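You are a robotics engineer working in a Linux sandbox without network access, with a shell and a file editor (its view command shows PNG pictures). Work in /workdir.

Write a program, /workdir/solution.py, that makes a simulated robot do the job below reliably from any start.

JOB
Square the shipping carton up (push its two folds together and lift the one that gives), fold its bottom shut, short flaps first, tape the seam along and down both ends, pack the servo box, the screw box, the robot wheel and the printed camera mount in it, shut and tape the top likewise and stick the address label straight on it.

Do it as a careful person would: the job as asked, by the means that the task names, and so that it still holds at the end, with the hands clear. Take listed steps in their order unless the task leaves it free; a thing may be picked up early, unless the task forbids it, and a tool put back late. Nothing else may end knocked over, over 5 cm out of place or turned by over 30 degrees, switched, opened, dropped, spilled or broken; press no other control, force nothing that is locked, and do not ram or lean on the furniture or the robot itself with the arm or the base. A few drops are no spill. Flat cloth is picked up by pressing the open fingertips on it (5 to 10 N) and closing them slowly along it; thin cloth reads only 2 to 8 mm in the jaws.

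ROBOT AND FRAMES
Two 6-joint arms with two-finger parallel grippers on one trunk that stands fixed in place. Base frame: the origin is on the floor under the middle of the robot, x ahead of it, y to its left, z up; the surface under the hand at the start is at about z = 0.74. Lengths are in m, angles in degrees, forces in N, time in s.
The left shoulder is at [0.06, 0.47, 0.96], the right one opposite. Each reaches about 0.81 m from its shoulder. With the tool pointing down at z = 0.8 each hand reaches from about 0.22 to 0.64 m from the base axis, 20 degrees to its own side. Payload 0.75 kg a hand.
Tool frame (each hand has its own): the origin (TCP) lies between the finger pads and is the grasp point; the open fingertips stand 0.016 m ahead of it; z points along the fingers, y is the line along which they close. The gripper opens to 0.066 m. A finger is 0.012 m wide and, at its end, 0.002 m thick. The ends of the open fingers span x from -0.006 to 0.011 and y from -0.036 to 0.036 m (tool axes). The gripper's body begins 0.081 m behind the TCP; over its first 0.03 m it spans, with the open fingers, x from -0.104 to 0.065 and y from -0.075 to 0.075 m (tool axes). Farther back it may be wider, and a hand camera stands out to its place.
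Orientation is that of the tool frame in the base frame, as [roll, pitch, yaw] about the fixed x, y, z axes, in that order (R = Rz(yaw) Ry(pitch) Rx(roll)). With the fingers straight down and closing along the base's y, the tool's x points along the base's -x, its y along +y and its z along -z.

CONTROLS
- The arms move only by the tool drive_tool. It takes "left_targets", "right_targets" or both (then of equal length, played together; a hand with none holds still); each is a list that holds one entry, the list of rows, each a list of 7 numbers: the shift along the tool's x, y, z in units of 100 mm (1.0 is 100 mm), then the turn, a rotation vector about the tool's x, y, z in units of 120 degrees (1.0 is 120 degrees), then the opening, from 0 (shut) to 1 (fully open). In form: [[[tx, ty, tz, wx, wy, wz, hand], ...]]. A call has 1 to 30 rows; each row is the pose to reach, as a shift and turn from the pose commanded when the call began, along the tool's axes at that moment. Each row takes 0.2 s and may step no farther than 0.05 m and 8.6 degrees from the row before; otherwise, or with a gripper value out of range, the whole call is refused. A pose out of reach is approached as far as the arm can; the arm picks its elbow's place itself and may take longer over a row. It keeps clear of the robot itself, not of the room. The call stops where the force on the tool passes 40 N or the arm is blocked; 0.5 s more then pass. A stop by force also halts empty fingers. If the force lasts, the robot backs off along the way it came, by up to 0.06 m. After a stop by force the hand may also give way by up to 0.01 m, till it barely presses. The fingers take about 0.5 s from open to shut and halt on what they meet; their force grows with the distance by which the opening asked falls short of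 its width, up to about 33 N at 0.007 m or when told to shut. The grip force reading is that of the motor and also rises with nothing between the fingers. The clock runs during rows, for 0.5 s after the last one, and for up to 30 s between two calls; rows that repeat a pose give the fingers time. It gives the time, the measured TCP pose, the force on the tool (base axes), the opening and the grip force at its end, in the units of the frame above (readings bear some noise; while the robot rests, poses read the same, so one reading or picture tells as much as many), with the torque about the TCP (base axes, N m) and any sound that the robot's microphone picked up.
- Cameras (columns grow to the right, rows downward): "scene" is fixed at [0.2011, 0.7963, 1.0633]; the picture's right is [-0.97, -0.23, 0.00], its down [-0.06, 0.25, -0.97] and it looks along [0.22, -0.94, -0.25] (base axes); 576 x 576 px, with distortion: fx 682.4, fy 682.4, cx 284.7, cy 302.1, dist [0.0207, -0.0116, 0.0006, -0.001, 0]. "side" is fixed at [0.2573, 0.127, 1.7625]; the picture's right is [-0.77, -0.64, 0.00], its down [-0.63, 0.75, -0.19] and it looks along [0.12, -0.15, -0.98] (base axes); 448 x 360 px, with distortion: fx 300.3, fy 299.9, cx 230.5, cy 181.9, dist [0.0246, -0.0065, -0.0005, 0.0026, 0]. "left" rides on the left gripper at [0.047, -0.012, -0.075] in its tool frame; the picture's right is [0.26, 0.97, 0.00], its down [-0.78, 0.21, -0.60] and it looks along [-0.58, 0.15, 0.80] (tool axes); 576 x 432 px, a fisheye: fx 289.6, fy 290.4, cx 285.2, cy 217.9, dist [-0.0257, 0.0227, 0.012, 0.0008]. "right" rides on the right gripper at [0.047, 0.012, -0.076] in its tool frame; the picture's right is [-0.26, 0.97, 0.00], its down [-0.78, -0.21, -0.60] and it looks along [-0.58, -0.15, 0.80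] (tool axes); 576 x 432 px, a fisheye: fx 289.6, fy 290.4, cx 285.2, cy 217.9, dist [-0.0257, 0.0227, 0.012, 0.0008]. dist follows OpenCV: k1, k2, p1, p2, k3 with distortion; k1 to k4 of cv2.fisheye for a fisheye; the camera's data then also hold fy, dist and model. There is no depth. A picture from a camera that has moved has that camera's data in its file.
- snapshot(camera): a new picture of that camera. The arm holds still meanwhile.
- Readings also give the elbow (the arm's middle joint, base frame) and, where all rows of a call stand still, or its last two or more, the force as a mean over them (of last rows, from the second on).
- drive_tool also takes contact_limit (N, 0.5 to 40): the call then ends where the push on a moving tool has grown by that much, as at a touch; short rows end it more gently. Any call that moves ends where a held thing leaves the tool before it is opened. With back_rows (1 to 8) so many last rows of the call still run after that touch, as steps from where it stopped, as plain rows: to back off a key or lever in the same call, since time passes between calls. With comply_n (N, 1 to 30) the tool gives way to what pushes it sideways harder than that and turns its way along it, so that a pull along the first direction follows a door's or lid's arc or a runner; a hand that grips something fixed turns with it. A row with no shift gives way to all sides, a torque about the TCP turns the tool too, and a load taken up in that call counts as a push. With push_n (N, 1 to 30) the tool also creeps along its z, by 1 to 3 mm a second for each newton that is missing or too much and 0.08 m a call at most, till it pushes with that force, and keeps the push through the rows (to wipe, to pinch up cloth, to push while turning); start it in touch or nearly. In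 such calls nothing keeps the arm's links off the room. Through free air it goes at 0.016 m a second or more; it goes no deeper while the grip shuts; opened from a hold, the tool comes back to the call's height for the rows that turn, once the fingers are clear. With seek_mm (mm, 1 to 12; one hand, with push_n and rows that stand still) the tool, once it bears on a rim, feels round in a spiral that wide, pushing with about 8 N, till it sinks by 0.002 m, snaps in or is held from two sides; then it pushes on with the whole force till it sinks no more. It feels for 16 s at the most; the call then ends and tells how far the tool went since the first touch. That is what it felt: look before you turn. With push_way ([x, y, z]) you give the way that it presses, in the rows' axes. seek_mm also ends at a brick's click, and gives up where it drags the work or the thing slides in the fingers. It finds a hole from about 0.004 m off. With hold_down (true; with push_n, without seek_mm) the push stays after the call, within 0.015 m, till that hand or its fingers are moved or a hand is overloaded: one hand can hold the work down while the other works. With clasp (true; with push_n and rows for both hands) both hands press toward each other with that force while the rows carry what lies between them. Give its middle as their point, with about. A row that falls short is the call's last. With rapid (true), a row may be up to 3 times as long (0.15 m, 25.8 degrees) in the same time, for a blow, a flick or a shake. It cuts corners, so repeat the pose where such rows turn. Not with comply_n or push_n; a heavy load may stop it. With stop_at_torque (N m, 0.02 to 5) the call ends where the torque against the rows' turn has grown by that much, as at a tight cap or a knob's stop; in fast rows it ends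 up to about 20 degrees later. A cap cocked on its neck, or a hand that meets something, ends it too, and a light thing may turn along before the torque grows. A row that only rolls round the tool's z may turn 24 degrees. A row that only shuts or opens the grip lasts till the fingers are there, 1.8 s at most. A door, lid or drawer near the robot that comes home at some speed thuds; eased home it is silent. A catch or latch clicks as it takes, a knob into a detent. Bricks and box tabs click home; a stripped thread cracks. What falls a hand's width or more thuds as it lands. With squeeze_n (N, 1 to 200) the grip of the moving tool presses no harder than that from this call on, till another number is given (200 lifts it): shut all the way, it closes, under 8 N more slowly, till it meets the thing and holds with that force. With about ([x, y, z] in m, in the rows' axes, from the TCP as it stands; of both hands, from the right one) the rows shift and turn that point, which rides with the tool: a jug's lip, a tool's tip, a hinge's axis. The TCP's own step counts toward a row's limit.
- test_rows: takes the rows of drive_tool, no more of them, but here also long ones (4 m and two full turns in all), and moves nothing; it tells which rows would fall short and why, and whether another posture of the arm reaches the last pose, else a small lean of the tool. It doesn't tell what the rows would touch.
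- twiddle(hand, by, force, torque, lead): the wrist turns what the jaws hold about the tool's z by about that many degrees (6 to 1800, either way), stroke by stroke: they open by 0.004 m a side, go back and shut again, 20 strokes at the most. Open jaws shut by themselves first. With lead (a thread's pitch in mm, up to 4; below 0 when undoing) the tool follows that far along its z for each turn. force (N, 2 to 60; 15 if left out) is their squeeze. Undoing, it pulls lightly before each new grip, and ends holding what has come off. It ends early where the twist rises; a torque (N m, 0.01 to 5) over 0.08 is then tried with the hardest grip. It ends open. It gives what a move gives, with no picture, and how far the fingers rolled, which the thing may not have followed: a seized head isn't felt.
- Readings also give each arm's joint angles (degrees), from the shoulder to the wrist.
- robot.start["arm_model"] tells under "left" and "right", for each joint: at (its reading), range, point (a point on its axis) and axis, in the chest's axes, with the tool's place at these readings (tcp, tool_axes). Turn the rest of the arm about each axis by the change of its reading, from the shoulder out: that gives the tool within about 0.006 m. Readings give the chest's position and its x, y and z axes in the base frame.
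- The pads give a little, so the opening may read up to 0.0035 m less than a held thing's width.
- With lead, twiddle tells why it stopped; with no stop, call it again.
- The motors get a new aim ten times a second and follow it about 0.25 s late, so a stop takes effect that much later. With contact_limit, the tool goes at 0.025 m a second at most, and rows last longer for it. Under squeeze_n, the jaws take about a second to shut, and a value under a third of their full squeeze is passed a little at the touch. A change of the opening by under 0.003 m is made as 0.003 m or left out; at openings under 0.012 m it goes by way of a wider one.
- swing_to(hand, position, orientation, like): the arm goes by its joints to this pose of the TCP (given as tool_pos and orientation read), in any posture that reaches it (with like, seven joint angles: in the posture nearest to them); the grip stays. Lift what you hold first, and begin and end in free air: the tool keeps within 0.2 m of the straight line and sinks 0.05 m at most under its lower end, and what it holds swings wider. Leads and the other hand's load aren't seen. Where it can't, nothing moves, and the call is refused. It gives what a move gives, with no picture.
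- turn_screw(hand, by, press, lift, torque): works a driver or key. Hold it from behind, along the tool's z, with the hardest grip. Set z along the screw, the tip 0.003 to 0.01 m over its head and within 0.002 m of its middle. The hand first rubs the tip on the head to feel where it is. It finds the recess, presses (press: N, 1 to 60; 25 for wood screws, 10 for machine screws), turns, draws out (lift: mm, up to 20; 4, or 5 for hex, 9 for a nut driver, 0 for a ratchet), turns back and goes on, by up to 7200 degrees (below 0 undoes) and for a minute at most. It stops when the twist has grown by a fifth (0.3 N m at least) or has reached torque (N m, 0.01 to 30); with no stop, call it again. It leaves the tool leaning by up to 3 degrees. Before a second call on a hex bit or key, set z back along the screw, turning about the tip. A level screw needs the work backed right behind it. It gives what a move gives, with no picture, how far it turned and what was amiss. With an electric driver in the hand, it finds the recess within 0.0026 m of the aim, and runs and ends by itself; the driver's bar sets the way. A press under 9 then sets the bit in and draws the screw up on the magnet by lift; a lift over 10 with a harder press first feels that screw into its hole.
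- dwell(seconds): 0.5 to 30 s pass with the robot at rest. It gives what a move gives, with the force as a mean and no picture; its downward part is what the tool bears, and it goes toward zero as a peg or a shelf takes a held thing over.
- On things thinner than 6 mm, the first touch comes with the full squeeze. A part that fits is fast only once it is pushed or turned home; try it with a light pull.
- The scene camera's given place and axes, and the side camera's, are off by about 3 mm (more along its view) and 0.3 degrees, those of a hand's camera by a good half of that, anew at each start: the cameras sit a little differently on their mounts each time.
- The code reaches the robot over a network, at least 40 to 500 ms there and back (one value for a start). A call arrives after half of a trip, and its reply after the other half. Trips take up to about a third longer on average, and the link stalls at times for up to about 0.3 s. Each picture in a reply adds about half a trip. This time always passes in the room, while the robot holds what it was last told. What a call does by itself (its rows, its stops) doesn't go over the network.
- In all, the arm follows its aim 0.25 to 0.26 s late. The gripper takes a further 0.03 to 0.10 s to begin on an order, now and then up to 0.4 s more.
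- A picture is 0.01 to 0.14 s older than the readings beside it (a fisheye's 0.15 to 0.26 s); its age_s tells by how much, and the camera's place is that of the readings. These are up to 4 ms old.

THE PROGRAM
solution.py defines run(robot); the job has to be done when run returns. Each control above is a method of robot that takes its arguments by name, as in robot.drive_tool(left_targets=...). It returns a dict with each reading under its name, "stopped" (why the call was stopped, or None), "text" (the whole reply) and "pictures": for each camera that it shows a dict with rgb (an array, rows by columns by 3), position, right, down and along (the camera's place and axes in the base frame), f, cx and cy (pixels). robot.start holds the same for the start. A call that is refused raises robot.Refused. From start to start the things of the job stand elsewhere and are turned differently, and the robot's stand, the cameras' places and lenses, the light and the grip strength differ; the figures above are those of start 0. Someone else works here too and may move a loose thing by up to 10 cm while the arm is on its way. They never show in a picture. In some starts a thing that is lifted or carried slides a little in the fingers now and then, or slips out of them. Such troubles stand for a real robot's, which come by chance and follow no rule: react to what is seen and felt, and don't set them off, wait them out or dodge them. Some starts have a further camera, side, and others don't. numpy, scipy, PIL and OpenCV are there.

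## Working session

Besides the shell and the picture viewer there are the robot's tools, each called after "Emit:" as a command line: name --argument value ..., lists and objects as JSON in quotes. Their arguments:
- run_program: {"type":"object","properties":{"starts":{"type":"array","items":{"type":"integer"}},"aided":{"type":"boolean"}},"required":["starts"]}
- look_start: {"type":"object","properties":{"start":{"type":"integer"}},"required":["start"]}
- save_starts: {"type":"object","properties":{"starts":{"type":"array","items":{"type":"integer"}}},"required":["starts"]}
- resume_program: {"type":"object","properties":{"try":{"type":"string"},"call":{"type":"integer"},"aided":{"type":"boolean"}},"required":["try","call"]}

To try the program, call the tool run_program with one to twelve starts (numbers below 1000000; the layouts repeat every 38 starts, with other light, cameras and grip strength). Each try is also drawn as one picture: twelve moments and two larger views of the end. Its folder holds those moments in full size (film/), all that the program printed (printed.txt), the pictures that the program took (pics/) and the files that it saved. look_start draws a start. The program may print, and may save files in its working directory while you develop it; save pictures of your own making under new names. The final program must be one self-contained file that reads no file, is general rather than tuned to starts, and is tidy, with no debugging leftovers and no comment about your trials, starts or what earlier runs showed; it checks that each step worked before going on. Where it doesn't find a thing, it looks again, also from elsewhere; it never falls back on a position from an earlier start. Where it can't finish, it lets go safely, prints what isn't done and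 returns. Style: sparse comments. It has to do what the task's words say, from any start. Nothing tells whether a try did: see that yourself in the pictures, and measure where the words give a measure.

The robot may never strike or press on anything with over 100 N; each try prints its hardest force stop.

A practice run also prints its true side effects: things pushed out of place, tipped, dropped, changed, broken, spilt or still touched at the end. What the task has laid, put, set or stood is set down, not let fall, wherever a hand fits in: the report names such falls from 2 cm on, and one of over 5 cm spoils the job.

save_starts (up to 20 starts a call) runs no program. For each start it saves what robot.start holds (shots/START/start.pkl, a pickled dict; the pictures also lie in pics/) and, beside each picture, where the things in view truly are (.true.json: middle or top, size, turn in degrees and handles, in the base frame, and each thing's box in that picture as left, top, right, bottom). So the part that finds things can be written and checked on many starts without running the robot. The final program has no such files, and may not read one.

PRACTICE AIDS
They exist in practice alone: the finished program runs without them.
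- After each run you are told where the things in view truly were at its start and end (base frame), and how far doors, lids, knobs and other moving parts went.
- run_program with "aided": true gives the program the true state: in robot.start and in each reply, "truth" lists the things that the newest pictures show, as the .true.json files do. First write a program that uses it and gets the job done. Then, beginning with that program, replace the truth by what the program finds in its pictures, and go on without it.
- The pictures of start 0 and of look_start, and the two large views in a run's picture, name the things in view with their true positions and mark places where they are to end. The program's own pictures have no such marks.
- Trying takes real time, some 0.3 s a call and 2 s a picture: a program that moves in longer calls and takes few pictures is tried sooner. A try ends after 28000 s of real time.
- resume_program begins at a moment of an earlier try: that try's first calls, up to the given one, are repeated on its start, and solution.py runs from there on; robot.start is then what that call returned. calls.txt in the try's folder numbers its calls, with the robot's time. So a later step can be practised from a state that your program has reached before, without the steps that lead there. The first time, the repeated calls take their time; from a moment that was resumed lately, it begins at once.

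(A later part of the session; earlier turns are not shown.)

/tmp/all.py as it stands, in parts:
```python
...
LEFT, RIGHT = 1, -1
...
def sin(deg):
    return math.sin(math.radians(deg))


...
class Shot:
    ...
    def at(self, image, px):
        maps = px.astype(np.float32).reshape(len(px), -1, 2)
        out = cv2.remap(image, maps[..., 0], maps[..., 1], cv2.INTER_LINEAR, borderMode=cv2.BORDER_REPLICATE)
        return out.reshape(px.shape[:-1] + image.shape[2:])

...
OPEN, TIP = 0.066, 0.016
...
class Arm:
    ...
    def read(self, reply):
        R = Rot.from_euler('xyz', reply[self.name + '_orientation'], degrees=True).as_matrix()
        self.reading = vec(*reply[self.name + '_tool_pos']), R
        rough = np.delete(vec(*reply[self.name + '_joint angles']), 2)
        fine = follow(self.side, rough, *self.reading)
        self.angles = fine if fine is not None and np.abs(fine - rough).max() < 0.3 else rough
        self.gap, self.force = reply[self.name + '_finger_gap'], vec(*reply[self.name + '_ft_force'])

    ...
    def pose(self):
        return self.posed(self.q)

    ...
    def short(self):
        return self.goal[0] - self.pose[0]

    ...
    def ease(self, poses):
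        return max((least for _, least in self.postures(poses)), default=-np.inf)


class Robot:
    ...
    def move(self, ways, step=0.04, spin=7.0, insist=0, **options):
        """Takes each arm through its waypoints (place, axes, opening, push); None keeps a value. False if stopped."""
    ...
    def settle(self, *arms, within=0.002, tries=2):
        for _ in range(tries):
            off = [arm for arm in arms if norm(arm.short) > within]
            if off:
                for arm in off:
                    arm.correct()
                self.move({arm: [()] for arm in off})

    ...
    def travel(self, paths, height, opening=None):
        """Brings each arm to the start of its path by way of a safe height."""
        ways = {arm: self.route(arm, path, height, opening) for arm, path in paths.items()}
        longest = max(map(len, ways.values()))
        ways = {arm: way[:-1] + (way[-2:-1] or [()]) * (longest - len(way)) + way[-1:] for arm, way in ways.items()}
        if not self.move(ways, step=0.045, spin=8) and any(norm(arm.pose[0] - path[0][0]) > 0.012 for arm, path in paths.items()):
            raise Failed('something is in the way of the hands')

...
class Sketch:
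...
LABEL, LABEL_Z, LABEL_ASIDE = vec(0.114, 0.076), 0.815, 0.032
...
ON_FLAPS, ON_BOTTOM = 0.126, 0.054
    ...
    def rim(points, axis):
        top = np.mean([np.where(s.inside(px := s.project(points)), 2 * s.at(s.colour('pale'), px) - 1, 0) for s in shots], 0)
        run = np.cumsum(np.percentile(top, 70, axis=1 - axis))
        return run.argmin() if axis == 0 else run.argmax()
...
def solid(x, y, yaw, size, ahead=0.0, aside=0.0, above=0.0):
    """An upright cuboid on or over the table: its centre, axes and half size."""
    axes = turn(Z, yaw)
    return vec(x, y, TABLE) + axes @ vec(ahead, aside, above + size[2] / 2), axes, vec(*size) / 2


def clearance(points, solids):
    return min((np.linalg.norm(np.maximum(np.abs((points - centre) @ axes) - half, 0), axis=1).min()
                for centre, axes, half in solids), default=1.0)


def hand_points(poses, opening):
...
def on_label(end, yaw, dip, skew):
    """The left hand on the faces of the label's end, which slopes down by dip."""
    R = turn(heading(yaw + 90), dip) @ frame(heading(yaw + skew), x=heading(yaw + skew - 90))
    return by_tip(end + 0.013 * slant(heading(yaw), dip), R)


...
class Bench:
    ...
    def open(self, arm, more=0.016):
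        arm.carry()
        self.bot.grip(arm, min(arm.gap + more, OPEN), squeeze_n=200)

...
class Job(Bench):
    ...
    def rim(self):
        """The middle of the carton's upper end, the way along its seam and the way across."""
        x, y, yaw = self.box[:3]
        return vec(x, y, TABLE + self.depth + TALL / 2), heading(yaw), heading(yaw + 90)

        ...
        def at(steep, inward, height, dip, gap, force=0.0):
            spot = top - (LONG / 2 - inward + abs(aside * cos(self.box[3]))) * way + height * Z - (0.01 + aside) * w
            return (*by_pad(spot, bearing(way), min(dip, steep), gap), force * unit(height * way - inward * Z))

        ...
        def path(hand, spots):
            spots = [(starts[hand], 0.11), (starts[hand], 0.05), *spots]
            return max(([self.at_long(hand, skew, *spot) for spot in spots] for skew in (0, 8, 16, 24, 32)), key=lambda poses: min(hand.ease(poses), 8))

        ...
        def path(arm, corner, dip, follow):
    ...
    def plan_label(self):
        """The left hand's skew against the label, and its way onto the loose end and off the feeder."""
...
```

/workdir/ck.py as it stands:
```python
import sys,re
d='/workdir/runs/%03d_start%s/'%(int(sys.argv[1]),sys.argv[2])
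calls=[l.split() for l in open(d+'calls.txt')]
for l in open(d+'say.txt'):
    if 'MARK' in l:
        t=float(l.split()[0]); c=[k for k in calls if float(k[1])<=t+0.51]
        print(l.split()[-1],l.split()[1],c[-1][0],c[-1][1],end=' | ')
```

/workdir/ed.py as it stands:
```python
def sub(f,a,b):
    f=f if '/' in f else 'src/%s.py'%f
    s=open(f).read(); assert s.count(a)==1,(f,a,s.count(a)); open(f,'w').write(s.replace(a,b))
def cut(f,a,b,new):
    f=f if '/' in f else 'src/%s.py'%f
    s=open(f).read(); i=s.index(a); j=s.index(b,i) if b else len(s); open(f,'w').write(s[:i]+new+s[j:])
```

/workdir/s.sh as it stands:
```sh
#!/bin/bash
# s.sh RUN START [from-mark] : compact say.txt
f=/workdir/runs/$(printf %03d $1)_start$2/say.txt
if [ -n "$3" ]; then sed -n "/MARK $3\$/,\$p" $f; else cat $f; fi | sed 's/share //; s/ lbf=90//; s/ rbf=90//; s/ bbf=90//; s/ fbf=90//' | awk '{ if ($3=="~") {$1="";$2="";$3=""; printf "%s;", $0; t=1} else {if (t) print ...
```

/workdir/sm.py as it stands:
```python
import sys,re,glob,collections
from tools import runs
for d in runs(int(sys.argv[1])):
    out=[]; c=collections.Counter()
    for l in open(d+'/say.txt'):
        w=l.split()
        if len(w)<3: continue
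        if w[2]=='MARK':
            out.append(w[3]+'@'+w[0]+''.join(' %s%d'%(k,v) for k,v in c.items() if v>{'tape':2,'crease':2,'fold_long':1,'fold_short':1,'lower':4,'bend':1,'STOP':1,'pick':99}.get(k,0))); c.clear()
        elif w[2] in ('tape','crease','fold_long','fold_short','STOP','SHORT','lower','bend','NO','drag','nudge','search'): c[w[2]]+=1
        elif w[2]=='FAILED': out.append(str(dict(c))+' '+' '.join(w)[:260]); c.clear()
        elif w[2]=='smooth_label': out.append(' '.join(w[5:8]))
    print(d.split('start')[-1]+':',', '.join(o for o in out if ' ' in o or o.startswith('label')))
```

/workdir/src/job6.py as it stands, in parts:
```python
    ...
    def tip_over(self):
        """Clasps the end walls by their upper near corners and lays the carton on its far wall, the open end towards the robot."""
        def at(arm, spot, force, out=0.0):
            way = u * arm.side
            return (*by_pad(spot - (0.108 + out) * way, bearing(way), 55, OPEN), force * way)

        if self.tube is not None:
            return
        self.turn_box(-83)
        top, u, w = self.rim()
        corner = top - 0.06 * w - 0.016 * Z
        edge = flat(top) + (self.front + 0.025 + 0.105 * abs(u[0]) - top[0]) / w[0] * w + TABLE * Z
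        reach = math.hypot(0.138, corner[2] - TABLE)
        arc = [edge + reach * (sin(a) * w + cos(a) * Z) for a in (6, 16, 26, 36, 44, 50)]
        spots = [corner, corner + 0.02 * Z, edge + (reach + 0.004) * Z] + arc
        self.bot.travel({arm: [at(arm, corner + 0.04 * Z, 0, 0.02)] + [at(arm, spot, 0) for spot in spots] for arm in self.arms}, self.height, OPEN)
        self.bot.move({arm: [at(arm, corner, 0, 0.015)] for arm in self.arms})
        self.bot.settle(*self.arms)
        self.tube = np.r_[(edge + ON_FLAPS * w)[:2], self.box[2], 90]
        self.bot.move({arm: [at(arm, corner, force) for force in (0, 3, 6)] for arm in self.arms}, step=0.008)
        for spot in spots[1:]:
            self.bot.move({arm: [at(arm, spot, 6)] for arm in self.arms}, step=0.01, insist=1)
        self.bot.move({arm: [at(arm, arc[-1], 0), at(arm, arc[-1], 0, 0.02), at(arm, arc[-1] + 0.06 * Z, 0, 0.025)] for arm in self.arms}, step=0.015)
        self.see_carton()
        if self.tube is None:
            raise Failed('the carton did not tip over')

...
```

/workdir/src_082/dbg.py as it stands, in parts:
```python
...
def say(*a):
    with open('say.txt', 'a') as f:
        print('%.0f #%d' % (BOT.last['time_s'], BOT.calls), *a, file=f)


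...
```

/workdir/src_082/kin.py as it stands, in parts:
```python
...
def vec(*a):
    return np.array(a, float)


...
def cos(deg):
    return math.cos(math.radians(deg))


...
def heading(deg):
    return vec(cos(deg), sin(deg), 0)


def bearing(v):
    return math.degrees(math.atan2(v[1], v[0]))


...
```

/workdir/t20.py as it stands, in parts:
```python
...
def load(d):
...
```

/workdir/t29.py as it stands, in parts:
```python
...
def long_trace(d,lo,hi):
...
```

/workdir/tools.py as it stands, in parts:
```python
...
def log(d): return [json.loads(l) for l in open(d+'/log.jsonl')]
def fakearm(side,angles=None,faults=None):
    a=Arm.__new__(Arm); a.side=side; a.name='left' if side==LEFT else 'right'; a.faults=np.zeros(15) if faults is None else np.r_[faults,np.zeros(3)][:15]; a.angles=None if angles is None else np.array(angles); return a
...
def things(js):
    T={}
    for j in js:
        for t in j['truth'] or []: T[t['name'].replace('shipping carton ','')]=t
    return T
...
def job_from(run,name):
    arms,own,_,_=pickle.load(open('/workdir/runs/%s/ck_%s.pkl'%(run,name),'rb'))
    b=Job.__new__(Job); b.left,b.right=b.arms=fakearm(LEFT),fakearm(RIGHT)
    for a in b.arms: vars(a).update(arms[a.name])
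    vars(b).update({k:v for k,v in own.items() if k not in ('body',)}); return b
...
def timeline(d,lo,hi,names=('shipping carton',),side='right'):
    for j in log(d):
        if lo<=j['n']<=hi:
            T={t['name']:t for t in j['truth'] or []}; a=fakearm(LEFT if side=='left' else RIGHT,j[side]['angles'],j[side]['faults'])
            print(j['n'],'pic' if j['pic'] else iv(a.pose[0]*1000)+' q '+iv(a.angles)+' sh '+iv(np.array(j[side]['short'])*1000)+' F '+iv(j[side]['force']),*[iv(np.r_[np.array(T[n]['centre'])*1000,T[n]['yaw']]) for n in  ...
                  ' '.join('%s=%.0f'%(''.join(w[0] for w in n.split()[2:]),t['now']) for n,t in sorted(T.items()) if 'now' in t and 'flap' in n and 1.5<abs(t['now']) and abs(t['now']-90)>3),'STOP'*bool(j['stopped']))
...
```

```bash
cd /workdir; python3 sm.py 84; ./s.sh 84 64 stood | head -40
```

```text
8: square@241 drag2 bend2, folded@481 fold_short2 STOP2 fold_long3, folded2@1350 fold_short2 STOP2 fold_long2, {} 1594 #1131 FAILED Failed('the left hand cannot reach [ 0.38 -0.1 0.99]') line 491, in travel line 485, in route line 459, in swing line 343, in command, {} 1594 #1131 FAILED Failed('the left hand cannot reach [0.5 0.02 0.99]') line 2120, in let_go line 2261, in _moved line 394, in move line 343, in command, {} 1594 #1131 FAILED Failed('the left hand cannot reach [0.5 0.02 0.99]') line 2120, in let_go line 2261, in _moved line 394, in move line 343, in command, {} 1594 #1131 FAILED Failed('the left hand cannot reach [0.5 0.02 0.99]') line 2120, in let_go line 2261, in _moved line 394, in move line 343, in command, {} 1594 #1131 FAILED Failed('the left hand cannot reach [0.5 0.02 0.99]') line 2120, in let_go line 2261, in _moved line 394, in move line 343, in command, {} 1594 #1131 FAILED Failed('the left hand cannot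 reach [0.5 0.02 0.99]') line 2120, in let_go line 2261, in _moved line 394, in move line 343, in command
10: square@115 drag1, folded@397 fold_short3 crease3 fold_long3, {'STOP': 1} 707 #471 FAILED Failed('the carton is not to be seen'), {} 755 #503 FAILED Failed('the carton is not to be seen'), {} 802 #535 FAILED Failed('the carton is not to be seen'), {} 849 #567 FAILED Failed('the carton is not to be seen'), {} 898 #599 FAILED Failed('the carton is not to be seen'), {} 946 #631 FAILED Failed('the carton is not to be seen')
16: square@142 drag1, folded@336 fold_short2 fold_long2, folded2@1264 fold_short2 fold_long2, 3,-32,3 yaw -1, label@1580
18: square@145 drag2, folded@348 fold_short2 fold_long2, folded2@1279 fold_short2 crease3 fold_long2, -1,-30,2 yaw 1, label@1600
22: square@151 drag1, folded@478 STOP2 fold_short3 crease3 fold_long3, {'STOP': 1} 1002 #702 FAILED Failed('something slipped out of the left hand') line 2261, in _moved line 399, in move line 427, in play line 439, in went, {'STOP': 1} 1099 #770 FAILED Failed('something slipped out of the right hand') line 2261, in _moved line 399, in move line 427, in play line 439, in went, folded2@1467 fold_short2 fold_long2, sealed2@1772 tape3, 7,-33,2 yaw 0, label@1858
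36: square@293 search1 drag2 bend2, folded@594 fold_short2 crease4 fold_long3, folded2@1631 fold_short2 crease4 fold_long2, -3,-30,2 yaw 0, label@1998
61: folded@309 fold_short2 fold_long3, sealed@657 tape4, folded2@1342 fold_short2 crease3 STOP2 fold_long2, 1,-33,2 yaw 1, label@1654
64: square@153 drag1, {'fold_short': 3, 'crease': 3, 'STOP': 4} 388 #226 FAILED Failed('the carton is not to be seen'), {} 438 #258 FAILED Failed('the carton is not to be seen'), {} 488 #290 FAILED Failed('the carton is not to be seen'), {} 538 #322 FAILED Failed('the carton is not to be seen'), {} 588 #354 FAILED Failed('the carton is not to be seen'), {} 638 #386 FAILED Failed('the carton is not to be seen')
66: square@182 drag1, folded@460 fold_short2 fold_long3, folded2@1614 fold_short2 fold_long2, -3,-31,2 yaw 0, label@2042
67: square@216 drag1 bend2, folded@448 fold_short3 fold_long2, folded2@1538 fold_short2 crease3 fold_long2, 3,-31,2 yaw 0, label@1902
71: square@138 drag1, folded@356 fold_short2 fold_long2, {} 772 #513 FAILED Failed('the servo box is out of reach'), folded2@1298 fold_short2 fold_long2, 5,-32,2 yaw 0, label@1605
72: square@108 drag1, folded@327 fold_short2 STOP3 fold_long3, folded2@1169 fold_short2 fold_long2, 2,-33,2 yaw 0, label@1474
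176 #104 MARK stood
206 #121 fit 407,-89,-84,89,1,2,-3,8 0.79 (336,-98,866 -84) lbf=6 lw=90
206 #121 fold_short (336,-98,866 -84) lbf=6 lw=90
228 #135 fit 421,-143,-81,87,1,1,-3,7 0.81 (350,-154,866 -81) lbf=6 lw=88
258 #153 fit 421,-160,-81,86,2,63,-3,3 0.82 (351,-170,866 -81) lbf=4 lw=88 rbf=64
258 #153 fold_short (351,-170,866 -81) lbf=4 lw=88 rbf=64
288 #171 fit 420,-146,-81,88,1,63,-3,64 0.82 (349,-157,866 -81) lbf=65 lw=89 rbf=64
288 #171 fold_short (349,-157,866 -81) lbf=65 lw=89 rbf=64
306 #178 crease (347,-161,866 -80) lbf=64 lw=89 rbf=91
316 #183 STOP stopped in row 8 (right hand): the held thing left the tool; the commanded pose is now the
323 #186 crease (346,-157,866 -80) lbf=93 lw=87 rbf=91
326 #189 fit 415,-146,-80,87,4,63,-4,72 0.76 (346,-157,866 -80) lbf=93 lw=87 rbf=91
340 #195 STOP stopped in row 8 (right hand): the held thing left the tool; the commanded pose is now the
342 #196 STOP stopped in row 1 (right hand): the held thing left the tool; the commanded pose is now the
343 #197 STOP stopped in row 1 (right hand): the held thing left the tool; the commanded pose is now the
350 #200 crease (353,-162,866 -78) lbf=97 lw=88
354 #203 fit 423,-148,-78,86,2,89,-2,96 0.80 (353,-162,866 -78) lbf=97 lw=88
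382 #220 bend_long (371,-148,922 -87) bbf=27 fbf=31 ftf=3 lbf=97 lw=92
 thud;
385 #223 fit 460,-153,-85,96,19,84,-2,99 0.31 (487,-55,866 -178) bbf=23 fbf=20 ftf=4 lbf=96 lw=87
388 #226 fit 459,-151,-85,98,4,88,-25,95 0.30 (487,-55,866 -178) bbf=23 fbf=20 ftf=4 lbf=96 lw=87
388 #226 FAILED Failed('the carton is not to be seen')
388 #226 MARK failed_folded
435 #255 fit 463,-125,-98,82,13,94,2,97 0.30 (487,-55,866 -178) bbf=23 fbf=20 ftf=4 lbf=96 lw=87
438 #258 fit 460,-151,-84,98,22,86,-26,93 0.38 (487,-55,866 -178) bbf=23 fbf=20 ftf=4 lbf=96 lw=87
438 #258 FAILED Failed('the carton is not to be seen')
485 #287 fit 465,-137,-93,87,14,93,3,98 0.27 (487,-55,866 -178) bbf=23 fbf=20 ftf=4 lbf=96 lw=87
488 #290 fit 460,-151,-84,98,22,79,-24,95 0.36 (487,-55,866 -178) bbf=23 fbf=20 ftf=4 lbf=96 lw=87
488 #290 FAILED Failed('the carton is not to be seen')
535 #319 fit 464,-136,-93,86,18,91,4,97 0.30 (487,-55,866 -178) bbf=23 fbf=20 ftf=4 lbf=96 lw=87
538 #322 fit 460,-151,-84,98,23,80,-22,96 0.35 (487,-55,866 -178) bbf=23 fbf=20 ftf=4 lbf=96 lw=87
538 #322 FAILED Failed('the carton is not to be seen')
585 #351 fit 460,-154,-85,96,19,85,-10,101 0.32 (487,-55,866 -178) bbf=23 fbf=20 ftf=4 lbf=96 lw=87
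588 #354 fit 460,-151,-84,97,23,75,-25,61 0.37 (487,-55,866 -178) bbf=23 fbf=20 ftf=4 lbf=96 lw=87
588 #354 FAILED Failed('the carton is not to be seen')
635 #383 fit 424,-118,-72,78,6,57,-8,64 0.28 (487,-55,866 -178) bbf=23 fbf=20 ftf=4 lbf=96 lw=87
638 #386 fit 460,-151,-84,98,24,81,-23,95 0.34 (487,-55,866 -178) bbf=23 fbf=20 ftf=4 lbf=96 lw=87
638 #386 FAILED Failed('the carton is not to be seen')
```

```bash
cd /workdir; cat t29.py; sed -n 20,200p tools.py | grep -n "^def " 
```

```text
from tools import *
def long_trace(d,lo,hi):
    for j in log(d):
        if lo<=j['n']<=hi and not j['pic']:
            T=things([j]); c=T.get('shipping carton')
            if not c: continue
            sq=next((T[n]['now'] for n in ('left wall','right wall') if n in T),None)
            if sq is None: sq=180-T['back wall']['now']
            u=heading(c['yaw']); w=heading(c['yaw']+90); s=1 if u[1]<0 else -1; f=np.array(c['centre'])
            mid=f+0.0769*(sin(sq)*w*(1 if f[2]>0.83 else -1)+cos(sq)*u); u,w=u*s,w*s
            out=[]
            for side,n in ((LEFT,'left'),(RIGHT,'right')):
                a=fakearm(side,j[n]['angles'],j[n]['faults']); p,R=a.pose
                pad=p+TIP*R[:,2]+R[:,1]*np.sign(R[:,1]@w*side)*j[n]['gap']/2-mid
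                out.append(iv([1000*(0.08+side*(pad@w)),1000*(pad[2]-TALL/2),1000*(pad@u),wrap(bearing(R[:,2])-bearing(u*side))])+' sh '+iv(np.array(j[n]['short'])*1000))
            print(j['n'],iv(np.r_[mid*1000,c['yaw'],sq]),'L',out[0],'R',out[1],' '.join('%s=%.0f'%(n[0]+n.split()[1][0],t['now']) for n,t in sorted(T.items()) if 'flap' in n and n.split()[0] in('front','back') and abs(t['now'])>1.5))
if __name__=='__main__':
    for s,lo,hi in ((28,144,156),(32,206,218),(33,261,273)):
        print(s); long_trace('runs/082_start%d'%s,lo,hi)
1:def last(): return max(int(os.path.basename(d).split('_')[0]) for d in glob.glob('/workdir/runs/*'))
2:def log(d): return [json.loads(l) for l in open(d+'/log.jsonl')]
3:def fakearm(side,angles=None,faults=None):
5:def picfiles(d): return [f for f in sorted(glob.glob(d+'/pics/*.png'),key=lambda f:int(os.path.basename(f).split('_')[0])) if not os.path.basename(f).startswith('000')]
6:def shots(d,arms=None,sel=None):
16:def things(js):
21:def pics(d,cams=('',),out='v/a.png',cols=4,scale=0.7,sel=None,crop=None):
27:def ik(side,p,R): return [(q.round(0),round(margin(q))) for q in inverse(side,p,R)]
28:def unroll(s,box,depth,pitch=0.001):
37:def job_from(run,name):
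42:def iv(v): return ','.join('%d'%round(x) for x in v)
43:def trace(d,lo,hi,side='right'):
48:def guntrace(d,lo,hi):
63:def wire(s,faces,col=(0,255,0),im=None):
69:def timeline(d,lo,hi,names=('shipping carton',),side='right'):
75:def seen(d,lo,hi,ck='survey'):
```

```bash
cd /workdir; python3 -c "
from t29 import *
long_trace('runs/084_start64',203,221)
print()
long_trace('runs/084_start16',140,175)
"; ./s.sh 84 64 square | head -5
```

```text
204 429,-149,866,-78,88 L -25,119,26,1 sh 0,2,-4 R -14,132,-27,-17 sh 1,2,-19 
205 429,-149,866,-78,88 L -25,57,26,1 sh 0,2,-3 R -17,65,-28,-17 sh -2,0,-11 
206 429,-149,866,-78,88 L -26,58,23,0 sh 2,0,-4 R -16,58,-29,-17 sh -1,0,-4 
207 428,-149,866,-78,88 L -23,59,25,0 sh -1,1,-5 R -15,55,-30,-15 sh 2,-1,-1 bb=4 fb=2
208 428,-149,866,-78,88 L -21,56,27,-1 sh 6,4,-9 R -15,55,-30,-15 sh 2,-1,-1 bb=4 fb=6
209 428,-149,866,-78,88 L -5,53,28,1 sh 3,4,-20 R -15,55,-30,-15 sh 2,-1,-1 bb=4 fb=18
210 415,-152,866,-78,87 L 9,45,27,0 sh 2,3,-12 R -3,57,-30,-16 sh 1,-1,-2 bb=10 fb=32 ft=9
211 408,-155,865,-80,87 L 14,43,29,2 sh 5,4,-9 R 5,58,-29,-13 sh 6,-7,-3 bb=14 fb=36 ft=10
212 406,-155,864,-80,87 L 16,43,28,2 sh 5,4,-8 R 15,52,-22,-12 sh 10,-10,-2 bb=24 fb=35 ft=14
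213 406,-155,865,-80,87 L 16,42,29,2 sh 5,4,-8 R 19,40,-15,-13 sh 6,-5,1 bb=32 fb=35 ft=14
214 406,-155,865,-80,87 L 16,42,28,2 sh 5,4,-8 R 20,30,-10,-13 sh 1,0,1 bb=37 fb=35 ft=13
215 407,-155,865,-80,87 L 16,42,29,2 sh 4,4,-8 R 19,25,-9,-15 sh -3,1,-4 bb=41 fb=35 ft=13
216 407,-155,865,-80,87 L 16,43,28,2 sh 4,3,-9 R 16,20,-8,-16 sh -6,2,-10 bb=43 fb=35 ft=13
217 407,-155,865,-80,87 L 16,43,28,2 sh 4,4,-9 R 14,17,-6,-17 sh -9,3,-14 bb=44 fb=35 ft=13
218 407,-155,865,-80,87 L 16,42,28,2 sh 4,4,-8 R 13,17,-6,-17 sh -9,3,-13 bb=44 fb=35 ft=13
219 472,-142,883,-88,92 L -15,42,29,15 sh -47,-18,-5 R 53,78,-24,-4 sh -2,10,19 bb=13 fb=45 ft=3
220 448,-141,922,-87,92 L 0,44,33,13 sh -39,-14,13 R 26,41,-20,-6 sh -5,11,16 bb=27 fb=31 ft=3
221 486,-132,866,-178,87 L -36,194,166,119 sh -3,-3,-1 R 6,218,177,38 sh -4,6,0 bb=23 fb=20 ft=4

140 345,-121,868,-86,89 L 63,22,-57,1 sh 0,1,0 R 87,0,45,0 sh 2,-2,-2 
141 347,-125,866,-85,88 L 63,-14,-115,0 sh -1,1,0 R 87,-20,58,-1 sh -1,0,-3 
142 347,-125,866,-85,88 L 64,-14,-114,0 sh -1,1,0 R 86,-20,58,-1 sh -1,0,-3 
143 347,-135,866,-85,88 L 64,100,-143,-1 sh 0,1,0 R 87,98,97,-1 sh 0,0,2 
144 347,-135,866,-85,88 L 65,217,-147,21 sh -1,-1,1 R 190,218,49,-44 sh -2,0,0 
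147 347,-135,866,-85,88 L 94,118,-525,57 sh 0,0,-1 R 190,219,49,-44 sh -1,0,-1 
148 347,-135,866,-85,88 L 94,118,-525,57 sh 0,0,-1 R 82,100,61,-168 sh 0,2,0 
149 347,-135,866,-85,88 L 94,118,-525,57 sh 0,0,0 R 81,33,60,-173 sh -1,1,1 
150 347,-135,866,-85,88 L 94,118,-525,57 sh 0,0,0 R 81,-23,127,-104 sh -2,2,-1 
151 342,-134,866,-83,88 L 117,118,-522,55 sh 0,0,0 R 81,-25,106,-51 sh 0,-2,1 
152 342,-135,868,-83,88 L 117,116,-524,55 sh 0,0,0 R 81,-23,106,-41 sh 0,0,-3 
153 342,-135,868,-83,88 L 117,116,-524,55 sh 0,0,0 R 81,-22,106,-52 sh 0,0,-4 
154 342,-137,866,-83,88 L 117,118,-525,55 sh 0,0,0 R 80,106,124,-66 sh -1,1,-7 
155 342,-137,866,-83,88 L 117,118,-525,55 sh 0,0,0 R 75,114,-61,-60 sh 0,2,-14 
156 342,-137,866,-83,88 L 117,118,-525,55 sh 0,0,0 R 73,43,-63,-74 sh -2,-1,-9 
157 342,-137,866,-83,88 L 117,118,-525,55 sh 0,0,0 R 76,34,-63,-13 sh 1,0,1 
158 342,-137,866,-83,88 L 117,118,-525,55 sh 0,0,0 R 76,-22,-64,-29 sh 2,-1,-2 
159 344,-137,866,-83,88 L 115,118,-526,55 sh 0,0,0 R 76,-24,-98,33 sh 1,1,0 
160 343,-136,868,-83,88 L 116,116,-525,55 sh 0,0,0 R 75,-25,-98,-9 sh 1,0,-1 
161 343,-137,866,-83,88 L 116,118,-526,55 sh 0,0,0 R 75,102,-65,-22 sh 0,-1,-2 
162 343,-137,866,-83,88 L 62,200,-165,19 sh 1,3,-7 R 192,220,57,-47 sh 1,0,-2 
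165 343,-137,866,-83,88 L -23,120,25,0 sh 1,0,-6 R -18,119,-28,-1 sh 1,0,-5 
166 343,-137,866,-83,88 L -21,61,26,0 sh 0,1,-6 R -20,59,-28,-1 sh -1,0,-5 
167 343,-137,866,-83,88 L -21,54,25,0 sh 0,1,0 R -18,54,-27,0 sh 1,0,1 
168 348,-136,866,-84,88 L -18,47,29,1 sh 2,2,-1 R -12,53,-28,2 sh 0,1,1 fb=3
169 353,-134,866,-87,89 L -14,33,34,4 sh 7,1,-1 R -7,53,-30,4 sh -1,2,1 bb=4 fb=5
170 349,-136,866,-89,90 L -11,33,36,5 sh 9,2,-1 R 10,58,-32,5 sh -5,2,-3 bb=12 fb=8
171 344,-142,866,-91,88 L -8,32,33,7 sh 12,3,0 R 20,55,-29,8 sh -1,1,-2 bb=19 fb=10 ft=2
172 337,-148,866,-95,88 L -2,32,34,11 sh 14,3,0 R 24,51,-30,11 sh 0,-2,-4 bb=22 fb=10 ft=3
173 337,-149,866,-95,88 L -2,32,33,11 sh 15,3,0 R 35,45,-31,12 sh 3,-3,-5 bb=36 fb=11 ft=3
174 338,-149,866,-95,88 L -3,32,33,11 sh 14,3,0 R 41,33,-30,13 sh 4,-4,-3 bb=52 fb=10 ft=2
175 344,-148,866,-95,87 L -5,31,33,11 sh 11,2,1 R 49,19,-29,13 sh 4,-4,1 bb=72 bt=5 fb=8
153 #91 MARK square
176 #104 fit 487,-119,-91,89 0.25 (352,-107,866 -82) lw=74
176 #104 fit 422,-115,-82,74,1,2,-2,2 0.78 (352,-107,866 -82) lw=74
176 #104 stand (352,-107,866 -82) lw=74
176 #104 MARK stood
```

```bash
cd /workdir; ./s.sh 84 10 sealed | head -8; python3 ck.py 84 10; python3 -c "
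from tools import *
b=job_from('084_start10','sealed'); print(b.site,b.front,b.box,b.label)
timeline('runs/084_start10',440,468)
"; sed -n '/^def timeline/,/^def seen/p' tools.py
```

```text
656 #438 MARK sealed
675 #451 fit 351,-137,-82,92,86,88,85,88 0.77 (427,-129,866 97) lbf=95 lw=92
696 #463 STOP stopped in row 3 (left hand): the force on the tool passed its limit at 40 N (the readings
704 #468 fit 429,-132,-79,90 0.39 (475,-119,802 101) lbf=94 ltf=2 lw=92
704 #468 fit 390,-138,-79,89,82,82,67,74 0.33 (475,-119,802 101) lbf=94 ltf=2 lw=92
707 #471 fit 432,-125,-79,89 0.52 (475,-119,802 101) lbf=94 ltf=2 lw=92
707 #471 fit 394,-133,-77,87,84,90,59,78 0.41 (475,-119,802 101) lbf=94 ltf=2 lw=92
707 #471 FAILED Failed('the carton is not to be seen')
survey #14 13 18.4 | square #73 73 115.1 | stood #84 84 134.5 | folded #244 243 397.3 | sealed #438 438 656.1 | failed_tipped #471 470 707.5 | [  0.35  -0.14 -82.  ] 0.225 [  0.3501  -0.135  -92.3942  92.0817  85.6478  88.2063  86.8146  89.073 ] [0.5408 0.0039 0.1299]
440 414,-237,956 q 24,19,87,20,81,-116 sh 1,0,1 F 2,0,4 427,-140,866,87 lbf=95 
441 406,-229,897 q 26,22,94,21,71,-118 sh 0,2,0 F 11,3,-2 427,-138,866,86 lbf=95 
442 409,-229,897 q 26,23,93,21,71,-120 sh 0,3,0 F -8,-4,-1 429,-138,866,87 lbf=95 
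443 411,-228,896 q 26,24,92,21,72,-121 sh 0,2,0 F -8,-7,-1 428,-137,866,89 lbf=95 
444 416,-227,897 q 26,25,90,20,74,-121 sh -2,2,-1 F -8,-7,-1 428,-135,866,91 lbf=95 
445 418,-227,896 q 26,25,89,20,74,-123 sh -1,2,0 F -7,-7,1 427,-134,866,93 lbf=95 
446 420,-225,896 q 26,26,88,19,75,-124 sh -1,2,0 F -8,-6,-1 427,-133,866,94 lbf=95 
447 423,-224,897 q 26,27,86,19,76,-125 sh -2,2,0 F -7,-7,-1 427,-132,866,96 lbf=95 
448 427,-224,958 q 26,24,79,19,87,-122 sh 4,-6,-2 F 2,1,-4 427,-129,866,97 lbf=95 
449 264,-238,1155 q 49,-20,94,0,86,-3 sh 0,1,-6 F 3,5,6 427,-129,866,97 lbf=95 
450 pic 427,-129,866,97 lbf=95 
451 pic 427,-129,866,97 lbf=95 
452 307,-255,979 q 21,-10,125,39,61,-7 sh -1,0,-7 F 1,-1,3 427,-129,866,97 lbf=95 
453 306,-249,939 q 23,-6,129,42,54,-13 sh 0,-1,-7 F 1,1,4 427,-129,866,97 lbf=95 
454 306,-250,933 q 23,-5,129,42,53,-13 sh 0,0,0 F 1,-1,3 427,-129,866,97 lbf=95 
455 306,-237,932 q 25,-4,128,42,52,-10 sh -2,2,0 F -3,-8,2 429,-125,866,97 lbf=95 
456 305,-237,951 q 26,-6,126,39,55,-7 sh -1,2,2 F 1,-4,-6 422,-128,864,96 lbf=95 
457 278,-241,986 q 27,-14,127,37,60,0 sh -1,2,1 F 8,-1,0 377,-135,864,96 lbf=95 
458 300,-237,982 q 26,-10,123,37,60,-3 sh -1,2,0 F -5,-10,-1 397,-132,859,96 lbf=95 
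459 335,-232,976 q 24,-3,118,38,60,-5 sh -1,2,0 F -6,-9,-2 434,-127,853,96 lbf=94 
460 375,-231,967 q 22,3,112,38,60,-7 sh -6,5,-5 F -6,-11,5 458,-123,842,97 lbf=94 
461 413,-227,961 q 20,9,106,40,60,-7 sh -13,6,-18 F -3,-12,18 475,-121,828,97 lbf=94 ltf=2 
462 445,-226,957 q 18,13,101,41,58,-5 sh -23,7,-32 F -1,-10,26 488,-121,813,97 lbf=94 rtf=-2 
463 466,-229,953 q 17,16,98,43,58,-8 sh -29,13,-45 F 1,-1,2 488,-119,807,101 lbf=94 STOP
464 466,-228,952 q 17,16,98,42,58,-8 sh -28,12,-44 F 4,-10,32 488,-119,807,100 lbf=94 
465 441,-238,976 q 17,13,96,36,68,-7 sh 0,-3,-8 F 0,0,-4 475,-119,802,101 lbf=94 ltf=2 
466 277,-232,1119 q 49,-18,100,-2,79,-1 sh 1,-1,-5 F 6,5,4 475,-119,802,101 lbf=94 ltf=2 
467 pic 475,-119,802,101 lbf=94 ltf=2 
468 pic 475,-119,802,101 lbf=94 ltf=2 
def timeline(d,lo,hi,names=('shipping carton',),side='right'):
    for j in log(d):
        if lo<=j['n']<=hi:
            T={t['name']:t for t in j['truth'] or []}; a=fakearm(LEFT if side=='left' else RIGHT,j[side]['angles'],j[side]['faults'])
            print(j['n'],'pic' if j['pic'] else iv(a.pose[0]*1000)+' q '+iv(a.angles)+' sh '+iv(np.array(j[side]['short'])*1000)+' F '+iv(j[side]['force']),*[iv(np.r_[np.array(T[n]['centre'])*1000,T[n]['yaw']]) for n in names if n in T],
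                  ' '.join('%s=%.0f'%(''.join(w[0] for w in n.split()[2:]),t['now']) for n,t in sorted(T.items()) if 'now' in t and 'flap' in n and 1.5<abs(t['now']) and abs(t['now']-90)>3),'STOP'*bool(j['stopped']))
def seen(d,lo,hi,ck='survey'):
```

View /workdir/runs/084_start10/film.png

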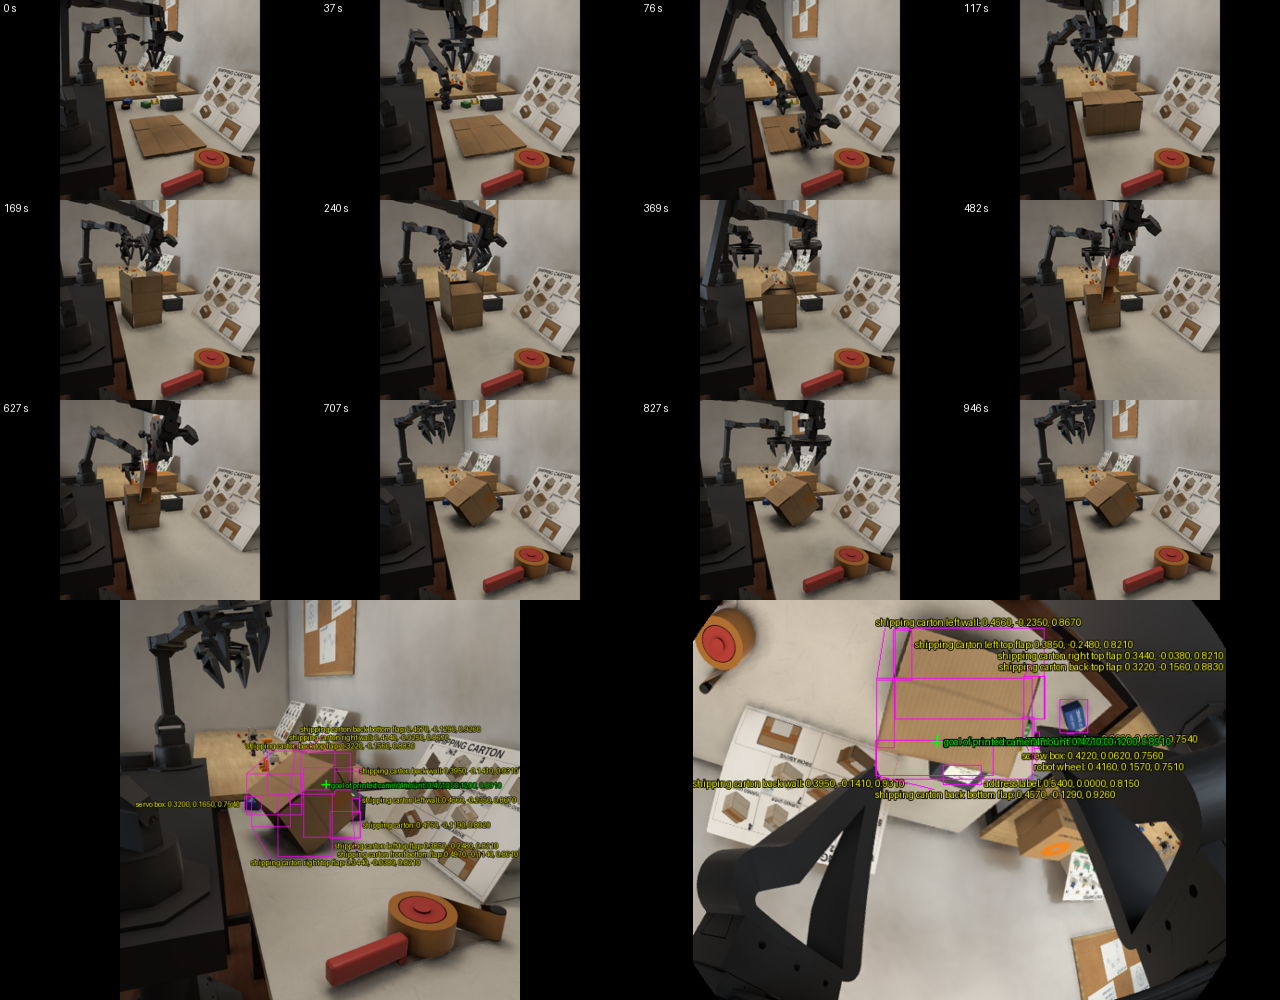

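```bash
cd /workdir; for d in runs/08[024]_start*; do echo -n "${d#runs/} "; grep " tip_over " $d/say.txt | head -1 | awk '{printf "%s %s ", $4, $5}'; python3 - <<E
import pickle,os
f='$d/ck_sealed.pkl'
if os.path.exists(f):
    o=pickle.load(open(f,'rb'))[1]; print('front',o['front'],'site',o['site'][:2].round(3),'label',o['label'].round(2))
else: print()
E
done 2>&1 | grep front
```

```text
080_start11 (430,-137,742 94) front 0.275 site [ 0.375 -0.14 ] label [ 0.58  0.1  -7.64]
080_start13 (466,-122,742 101) front 0.28 site [ 0.38 -0.14] label [ 0.59  0.05 -0.56]
080_start14 (403,-125,742 92) front 0.225 site [ 0.35 -0.14] label [0.51 0.21 0.32]
080_start17 (443,-118,742 98) front 0.275 site [ 0.375 -0.14 ] label [  0.62   0.02 -17.52]
080_start19 (414,-138,742 97) front 0.22999999999999998 site [ 0.35 -0.14] label [ 0.58  0.08 16.57]
080_start20 (444,-126,742 97) front 0.275 site [ 0.375 -0.14 ] label [ 0.6   0.02 11.43]
080_start3 (418,-136,742 97) front 0.225 site [ 0.35 -0.14] label [0.49 0.29 4.7 ]
080_start45 (418,-133,742 99) front 0.225 site [ 0.35 -0.14] label [ 0.56  0.13 24.54]
080_start48 (420,-124,742 99) front 0.225 site [ 0.35 -0.14] label [ 0.54  0.   -0.07]
080_start50 (443,-127,742 96) front 0.28 site [ 0.38 -0.14] label [ 0.57  0.05 -1.46]
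080_start9 (411,-137,742 97) front 0.225 site [ 0.35 -0.14] label [  0.56   0.13 -16.25]
082_start15 (451,-134,742 97) front 0.275 site [ 0.375 -0.14 ] label [  0.58   0.15 -18.48]
082_start25 (435,-137,742 92) front 0.28500000000000003 site [ 0.385 -0.14 ] label [ 0.63  0.17 -9.32]
082_start27 (416,-128,742 100) front 0.225 site [ 0.35 -0.14] label [ 0.56  0.07 15.96]
082_start29 (439,-135,742 95) front 0.28 site [ 0.38 -0.14] label [  0.59   0.1  -17.55]
082_start31 (436,-125,742 97) front 0.27 site [ 0.37 -0.14] label [  0.57   0.13 -12.05]
082_start32 (466,-169,742 48) front 0.235 site [ 0.35 -0.14] label [  0.52   0.11 -15.54]
082_start33 (417,-136,742 99) front 0.225 site [ 0.35 -0.14] label [  0.56   0.16 -38.19]
082_start35 (417,-133,742 100) front 0.225 site [ 0.35 -0.14] label [ 0.58  0.08 18.84]
084_start10 front 0.225 site [ 0.35 -0.14] label [0.54 0.   0.13]
084_start16 (413,-142,742 98) front 0.225 site [ 0.35 -0.14] label [ 0.56  0.11 11.27]
084_start18 (407,-144,742 93) front 0.225 site [ 0.345 -0.155] label [ 0.45  0.04 -4.93]
084_start22 (431,-144,742 95) front 0.27 site [ 0.37 -0.14] label [0.58 0.05 0.34]
084_start36 (406,-131,742 96) front 0.225 site [ 0.35 -0.14] label [ 0.54  0.   -0.43]
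084_start61 (410,-138,742 98) front 0.225 site [ 0.35 -0.14] label [  0.6    0.2  -30.23]
084_start66 (445,-132,742 95) front 0.28500000000000003 site [ 0.385 -0.14 ] label [ 0.57  0.07 27.28]
084_start67 (436,-137,742 94) front 0.28 site [ 0.38 -0.14] label [  0.59   0.09 -17.39]
084_start71 (417,-139,742 98) front 0.225 site [ 0.35 -0.14] label [  0.56   0.16 -38.56]
084_start72 (445,-138,742 98) front 0.275 site [ 0.375 -0.14 ] label [  0.55   0.14 -19.32]
084_start8 (450,-120,742 98) front 0.275 site [ 0.375 -0.14 ] label [0.6  0.02 4.51]
```

```bash
cd /workdir; cat > t30.py <<'E'
from tools import *
import re
for d in sorted(glob.glob('runs/08[24]_start*'))+['runs/080_start13']:
    L=open(d+'/say.txt').read().split('\n')
    k=[i for i,l in enumerate(L) if ' tip_over ' in l or 'failed_tipped' in l]
    if not k: continue
    n=int(L[k[0]].split()[1][1:]); out=[]
    for j in log(d):
        if n-16<=j['n']<=n and not j['pic']:
            c=things([j]).get('shipping carton'); a=fakearm(RIGHT,j['right']['angles'],j['right']['faults'])
            if c and 0.9<a.pose[0][2]<1.0 and c['centre'][2]<0.8655:
                t=math.acos(min(1,(c['centre'][2]-0.74)/0.126))
                out.append('%d:%d/%d'%(c['centre'][0]*1000-126*math.sin(t),math.degrees(t),1000*max(j['left']['short'][2],j['right']['short'][2])))
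    print(d[5:],*out)
E
python3 t30.py
```

```text
082_start15 432:7/1 351:29/4 349:37/0 349:49/-2 348:59/-2 322:74/3 321:84/3 319:88/0 325:89/1
082_start25 436:7/3 333:31/3 332:40/0 331:51/0 327:63/-2 309:76/-1 305:84/0 307:89/-1 309:89/-2
082_start27 332:28/1 329:41/0 330:51/-1 298:69/2 294:79/2 291:87/2 290:89/2
082_start29 250:52/2 268:55/2 300:59/1 303:68/0 303:77/0 304:85/0 311:89/-3 313:89/-2
082_start31 427:7/-1 318:36/0 321:43/-2 322:52/-4 321:64/-4 316:75/-3 311:83/-5 310:87/-5 310:89/-2
082_start32 391:7/1 372:10/2 377:24/1 380:35/-5 383:44/-17 383:52/-33 384:58/-43 340:89/-3
082_start33 336:25/-1 333:39/-2 332:50/-6 328:62/-6 296:78/-2 292:85/-1 291:89/-4
082_start35 365:7/4 338:27/2 336:40/0 336:50/-2 313:67/0 298:79/0 294:87/0 291:89/-1
084_start10 399:10/2 354:10/2 355:19/2 378:26/1 384:35/-4 384:45/-17 385:54/-25 381:57/-40 381:57/-38 365:60/-7
084_start16 332:27/0 328:41/-1 328:52/-4 299:68/-1 291:79/0 287:87/0 287:89/-2
084_start18 320:28/0 321:41/-1 320:52/-3 320:62/-4 288:78/-1 283:86/0 281:89/-2
084_start22 431:7/1 235:54/2 300:49/-1 300:59/0 302:68/0 303:78/0 304:86/0 303:88/-5 305:89/-3
084_start36 402:10/3 360:7/2 315:32/1 317:43/-1 318:54/-4 292:71/0 283:81/0 281:86/-2 280:89/-3
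084_start61 408:7/2 317:32/1 314:45/-1 314:55/-4 291:71/-1 285:81/-1 283:87/-1 284:89/-2
084_start66 423:12/2 314:39/2 327:43/2 337:52/1 336:63/-2 323:75/0 317:84/0 318:88/-1 319:89/-3
084_start67 332:33/0 311:46/-1 312:56/-1 311:67/-2 310:77/-1 307:85/-1 309:88/-4 310:89/-4
084_start71 331:26/0 329:39/-2 328:50/-5 327:62/-5 298:77/-1 294:84/-1 291:89/-4
084_start72 418:12/1 243:54/1 262:56/1 294:59/0 317:67/0 319:77/0 318:85/0 316:89/-3 319:89/-3
084_start8 422:12/2 330:35/1 344:39/0 351:49/-1 351:59/-3 330:74/-1 325:83/-1 323:88/-3 324:89/-3
080_start13 404:21/1 418:31/0 424:39/-4 425:49/-18 341:76/-8 341:86/-1 340:89/-4
```

```bash
cd /workdir; cat > /tmp/e.py <<'E'
import sys; sys.path.insert(0,'/workdir')
from ed import *
cut('job6','''        arc = [edge + reach''','''        self.bot.move({arm: [at(arm, arc[-1], 0), at''','''        arc = [edge + (reach + 0.004) * Z] + [edge + reach * (sin(a) * w + cos(a) * Z) for a in (6, 16, 26, 36, 44, 50)]
        lifted = corner + 0.02 * Z
        self.bot.travel({arm: [at(arm, corner + 0.04 * Z, 0, 0.02)] + [at(arm, spot, 0) for spot in [corner] + arc] for arm in self.arms}, self.height, OPEN)
        self.bot.move({arm: [at(arm, corner, 0, 0.015)] for arm in self.arms})
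        self.bot.settle(*self.arms)
        self.tube = np.r_[(edge + (ON_FLAPS + 0.015) * w)[:2], self.box[2], 90]
        self.bot.move({arm: [at(arm, corner, force) for force in (0, 3, 6)] for arm in self.arms}, step=0.008)
        for _ in range(3):
            for spot in [lifted] + arc:
                if not self.bot.move({arm: [at(arm, spot, 6)] for arm in self.arms}, step=0.01) or max(arm.short[2] for arm in self.arms) < -0.011:
                    lifted = vec(*spot[:2], arc[0][2] + 0.008)  # its lower edge came down too far out
                    break
            else:
                break
''')
E
python3 /tmp/e.py; ./s.sh 84 8 sealed2 | head -8; python3 ck.py 84 8;  python3 ck.py 84 64; python3 -c "
from tools import *
b=job_from('084_start8','sealed2'); print(b.site,b.front,b.box,b.label)
timeline('runs/084_start8',1122,1131,('address label',),'left')
top,u,w=b.rim(); aim=top-0.045*u-LABEL_ASIDE*w
x,y,yaw=b.label; way=heading(yaw); end=vec(x,y,LABEL_Z+0.002)-LABEL[0]/2*way
steps = (0.032, 0.03), (0.03, 0.005), (0, 0), (0.01, 0.03), (0.035, 0.09)
for skew in (0,-15,15,-30,30,-45,45):
  lay=[on_label(aim - back * u + up * Z, bearing(u), dip, skew) for back, up, dip in ((0, 0.075, 20), (0.06, 0.01, 25))]
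  print(skew, 'lay',round(b.left.ease(lay),1), [(round(b.left.ease(p),1), round(1000*clearance(hand_points(p,0.03),[solid(*b.box[:3], (0.218, 0.158, 0.106))]))) for dip in (20,27,34) for p in [[on_label(end - back * way + up * Z, yaw, dip, skew) for back, up in steps]]])
print(b.plan_label()[0])
"; sed -n '/^def margin/,/^def torques/p' src/kin.py; grep -n "LIMITS\|RANGE" src/kin.py | head
```

```text
1568 #1116 MARK sealed2
1589 #1128 take_label -15 label -184,141,25 yaw -76 [0.828, 0.907]
1594 #1131 FAILED Failed('the left hand cannot reach [ 0.38 -0.1 0.99]') line 491, in travel line 485, in route line 459, in swing line 343, in command
1594 #1131 MARK failed_label
1594 #1131 FAILED Failed('the left hand cannot reach [0.5 0.02 0.99]') line 2120, in let_go line 2261, in _moved line 394, in move line 343, in command
1594 #1131 FAILED Failed('the left hand cannot reach [0.5 0.02 0.99]') line 2120, in let_go line 2261, in _moved line 394, in move line 343, in command
1594 #1131 FAILED Failed('the left hand cannot reach [0.5 0.02 0.99]') line 2120, in let_go line 2261, in _moved line 394, in move line 343, in command
1594 #1131 FAILED Failed('the left hand cannot reach [0.5 0.02 0.99]') line 2120, in let_go line 2261, in _moved line 394, in move line 343, in command
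survey #14 12 16.5 | square #173 173 241.2 | stood #187 187 262.3 | folded #331 331 480.8 | sealed #526 526 719.4 | tipped #555 553 762.5 | upright #568 567 783.4 | servo #671 671 946.1 | screw #726 726 1029.8 | wheel #781 781 1117.1 | packed #836 836 1195.3 | folded2 #937 936 1350.4 | sealed2 #1116 1116 1567.7 | failed_label #1131 1131 1594.0 | survey #14 14 22.4 | square #91 91 153.3 | stood #104 103 176.4 | failed_folded #226 225 388.5 | [  0.375  -0.14  -82.   ] 0.275 [  0.3745  -0.1442 -97.9323  89.2259  85.9347  94.6194  94.825   94.1178] [0.5952 0.02   4.5144]
1122 503,18,846 q 56,46,79,98,-33,27 sh 1,-1,2 F -1,0,3 593,25,815,-85 ltf=93 
1123 506,18,822 q 55,49,79,94,-33,31 sh 0,-1,1 F -6,6,4 593,25,815,-85 ltf=93 
1124 536,21,817 q 52,52,73,96,-31,26 sh 0,-2,1 F -7,8,4 593,25,815,-85 ltf=93 
1125 542,18,831 q 52,51,72,95,-31,25 sh -6,1,-13 F -8,9,13 595,26,822,-82 ltf=93 
1126 542,18,832 q 52,52,72,96,-31,25 sh -6,1,-13 F -6,9,11 595,26,822,-82 ltf=93 
1127 500,16,908 q 56,39,79,107,-35,15 sh 2,0,0 F 6,-10,-5 540,22,868,-83 ltf=93 
1128 pic 540,22,868,-83 ltf=93 
1129 499,17,908 q 56,39,79,108,-35,15 sh 2,0,0 F 6,-8,-4 539,23,868,-83 ltf=93 
1130 500,16,989 q 56,33,74,120,-40,-2 sh 2,1,1 F 0,-1,-5 541,21,950,-83 ltf=93 
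1131 499,16,989 q 56,33,74,120,-40,-2 sh 2,1,1 F 0,0,-5 539,21,949,-83 ltf=93 
0 lay 28.5 [(np.float64(5.9), 0), (np.float64(7.8), 0), (np.float64(8.9), 0)]
-15 lay 20.2 [(np.float64(14.0), 7), (np.float64(16.1), 7), (np.float64(17.7), 11)]
15 lay 24.9 [(-inf, 0), (-inf, 0), (-inf, 0)]
-30 lay 4.1 [(np.float64(17.6), 34), (np.float64(19.7), 34), (np.float64(13.7), 37)]
30 lay 19.8 [(-inf, 0), (-inf, 0), (-inf, 0)]
-45 lay -inf [(np.float64(17.7), 63), (np.float64(19.2), 64), (np.float64(11.8), 65)]
45 lay 8.5 [(-inf, 0), (-inf, 0), (-inf, 0)]
-15
def margin(q):
    return np.minimum(q - Q_LOW, Q_HIGH - q).min()


def follow(side, q, p, R):
    """The posture for a pose that continues from q, or None."""
    return min((q + wrap(s - q) for s in inverse(side, p, R)), key=lambda s: np.abs(s - q).sum(), default=None)


def postures(side, poses):
    """The joint angles from which a path can be followed, each with the least margin on it."""
    found = []
    for first in inverse(side, *poses[0][:2]):
        q, least = first, np.inf
        for pose in poses:
            q = follow(side, q, *pose[:2])
            if q is None:
                return []
            wrist = pose[0] - HAND * pose[1][:, 2]
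            least = min(least, margin(q), q[4] * np.sign(first[4]) - 5, 600 * max(wrist[2] - 0.915, wrist[0] - 0.21))
        found.append((first, least))
    return found


def torques(side, q, forces):
```

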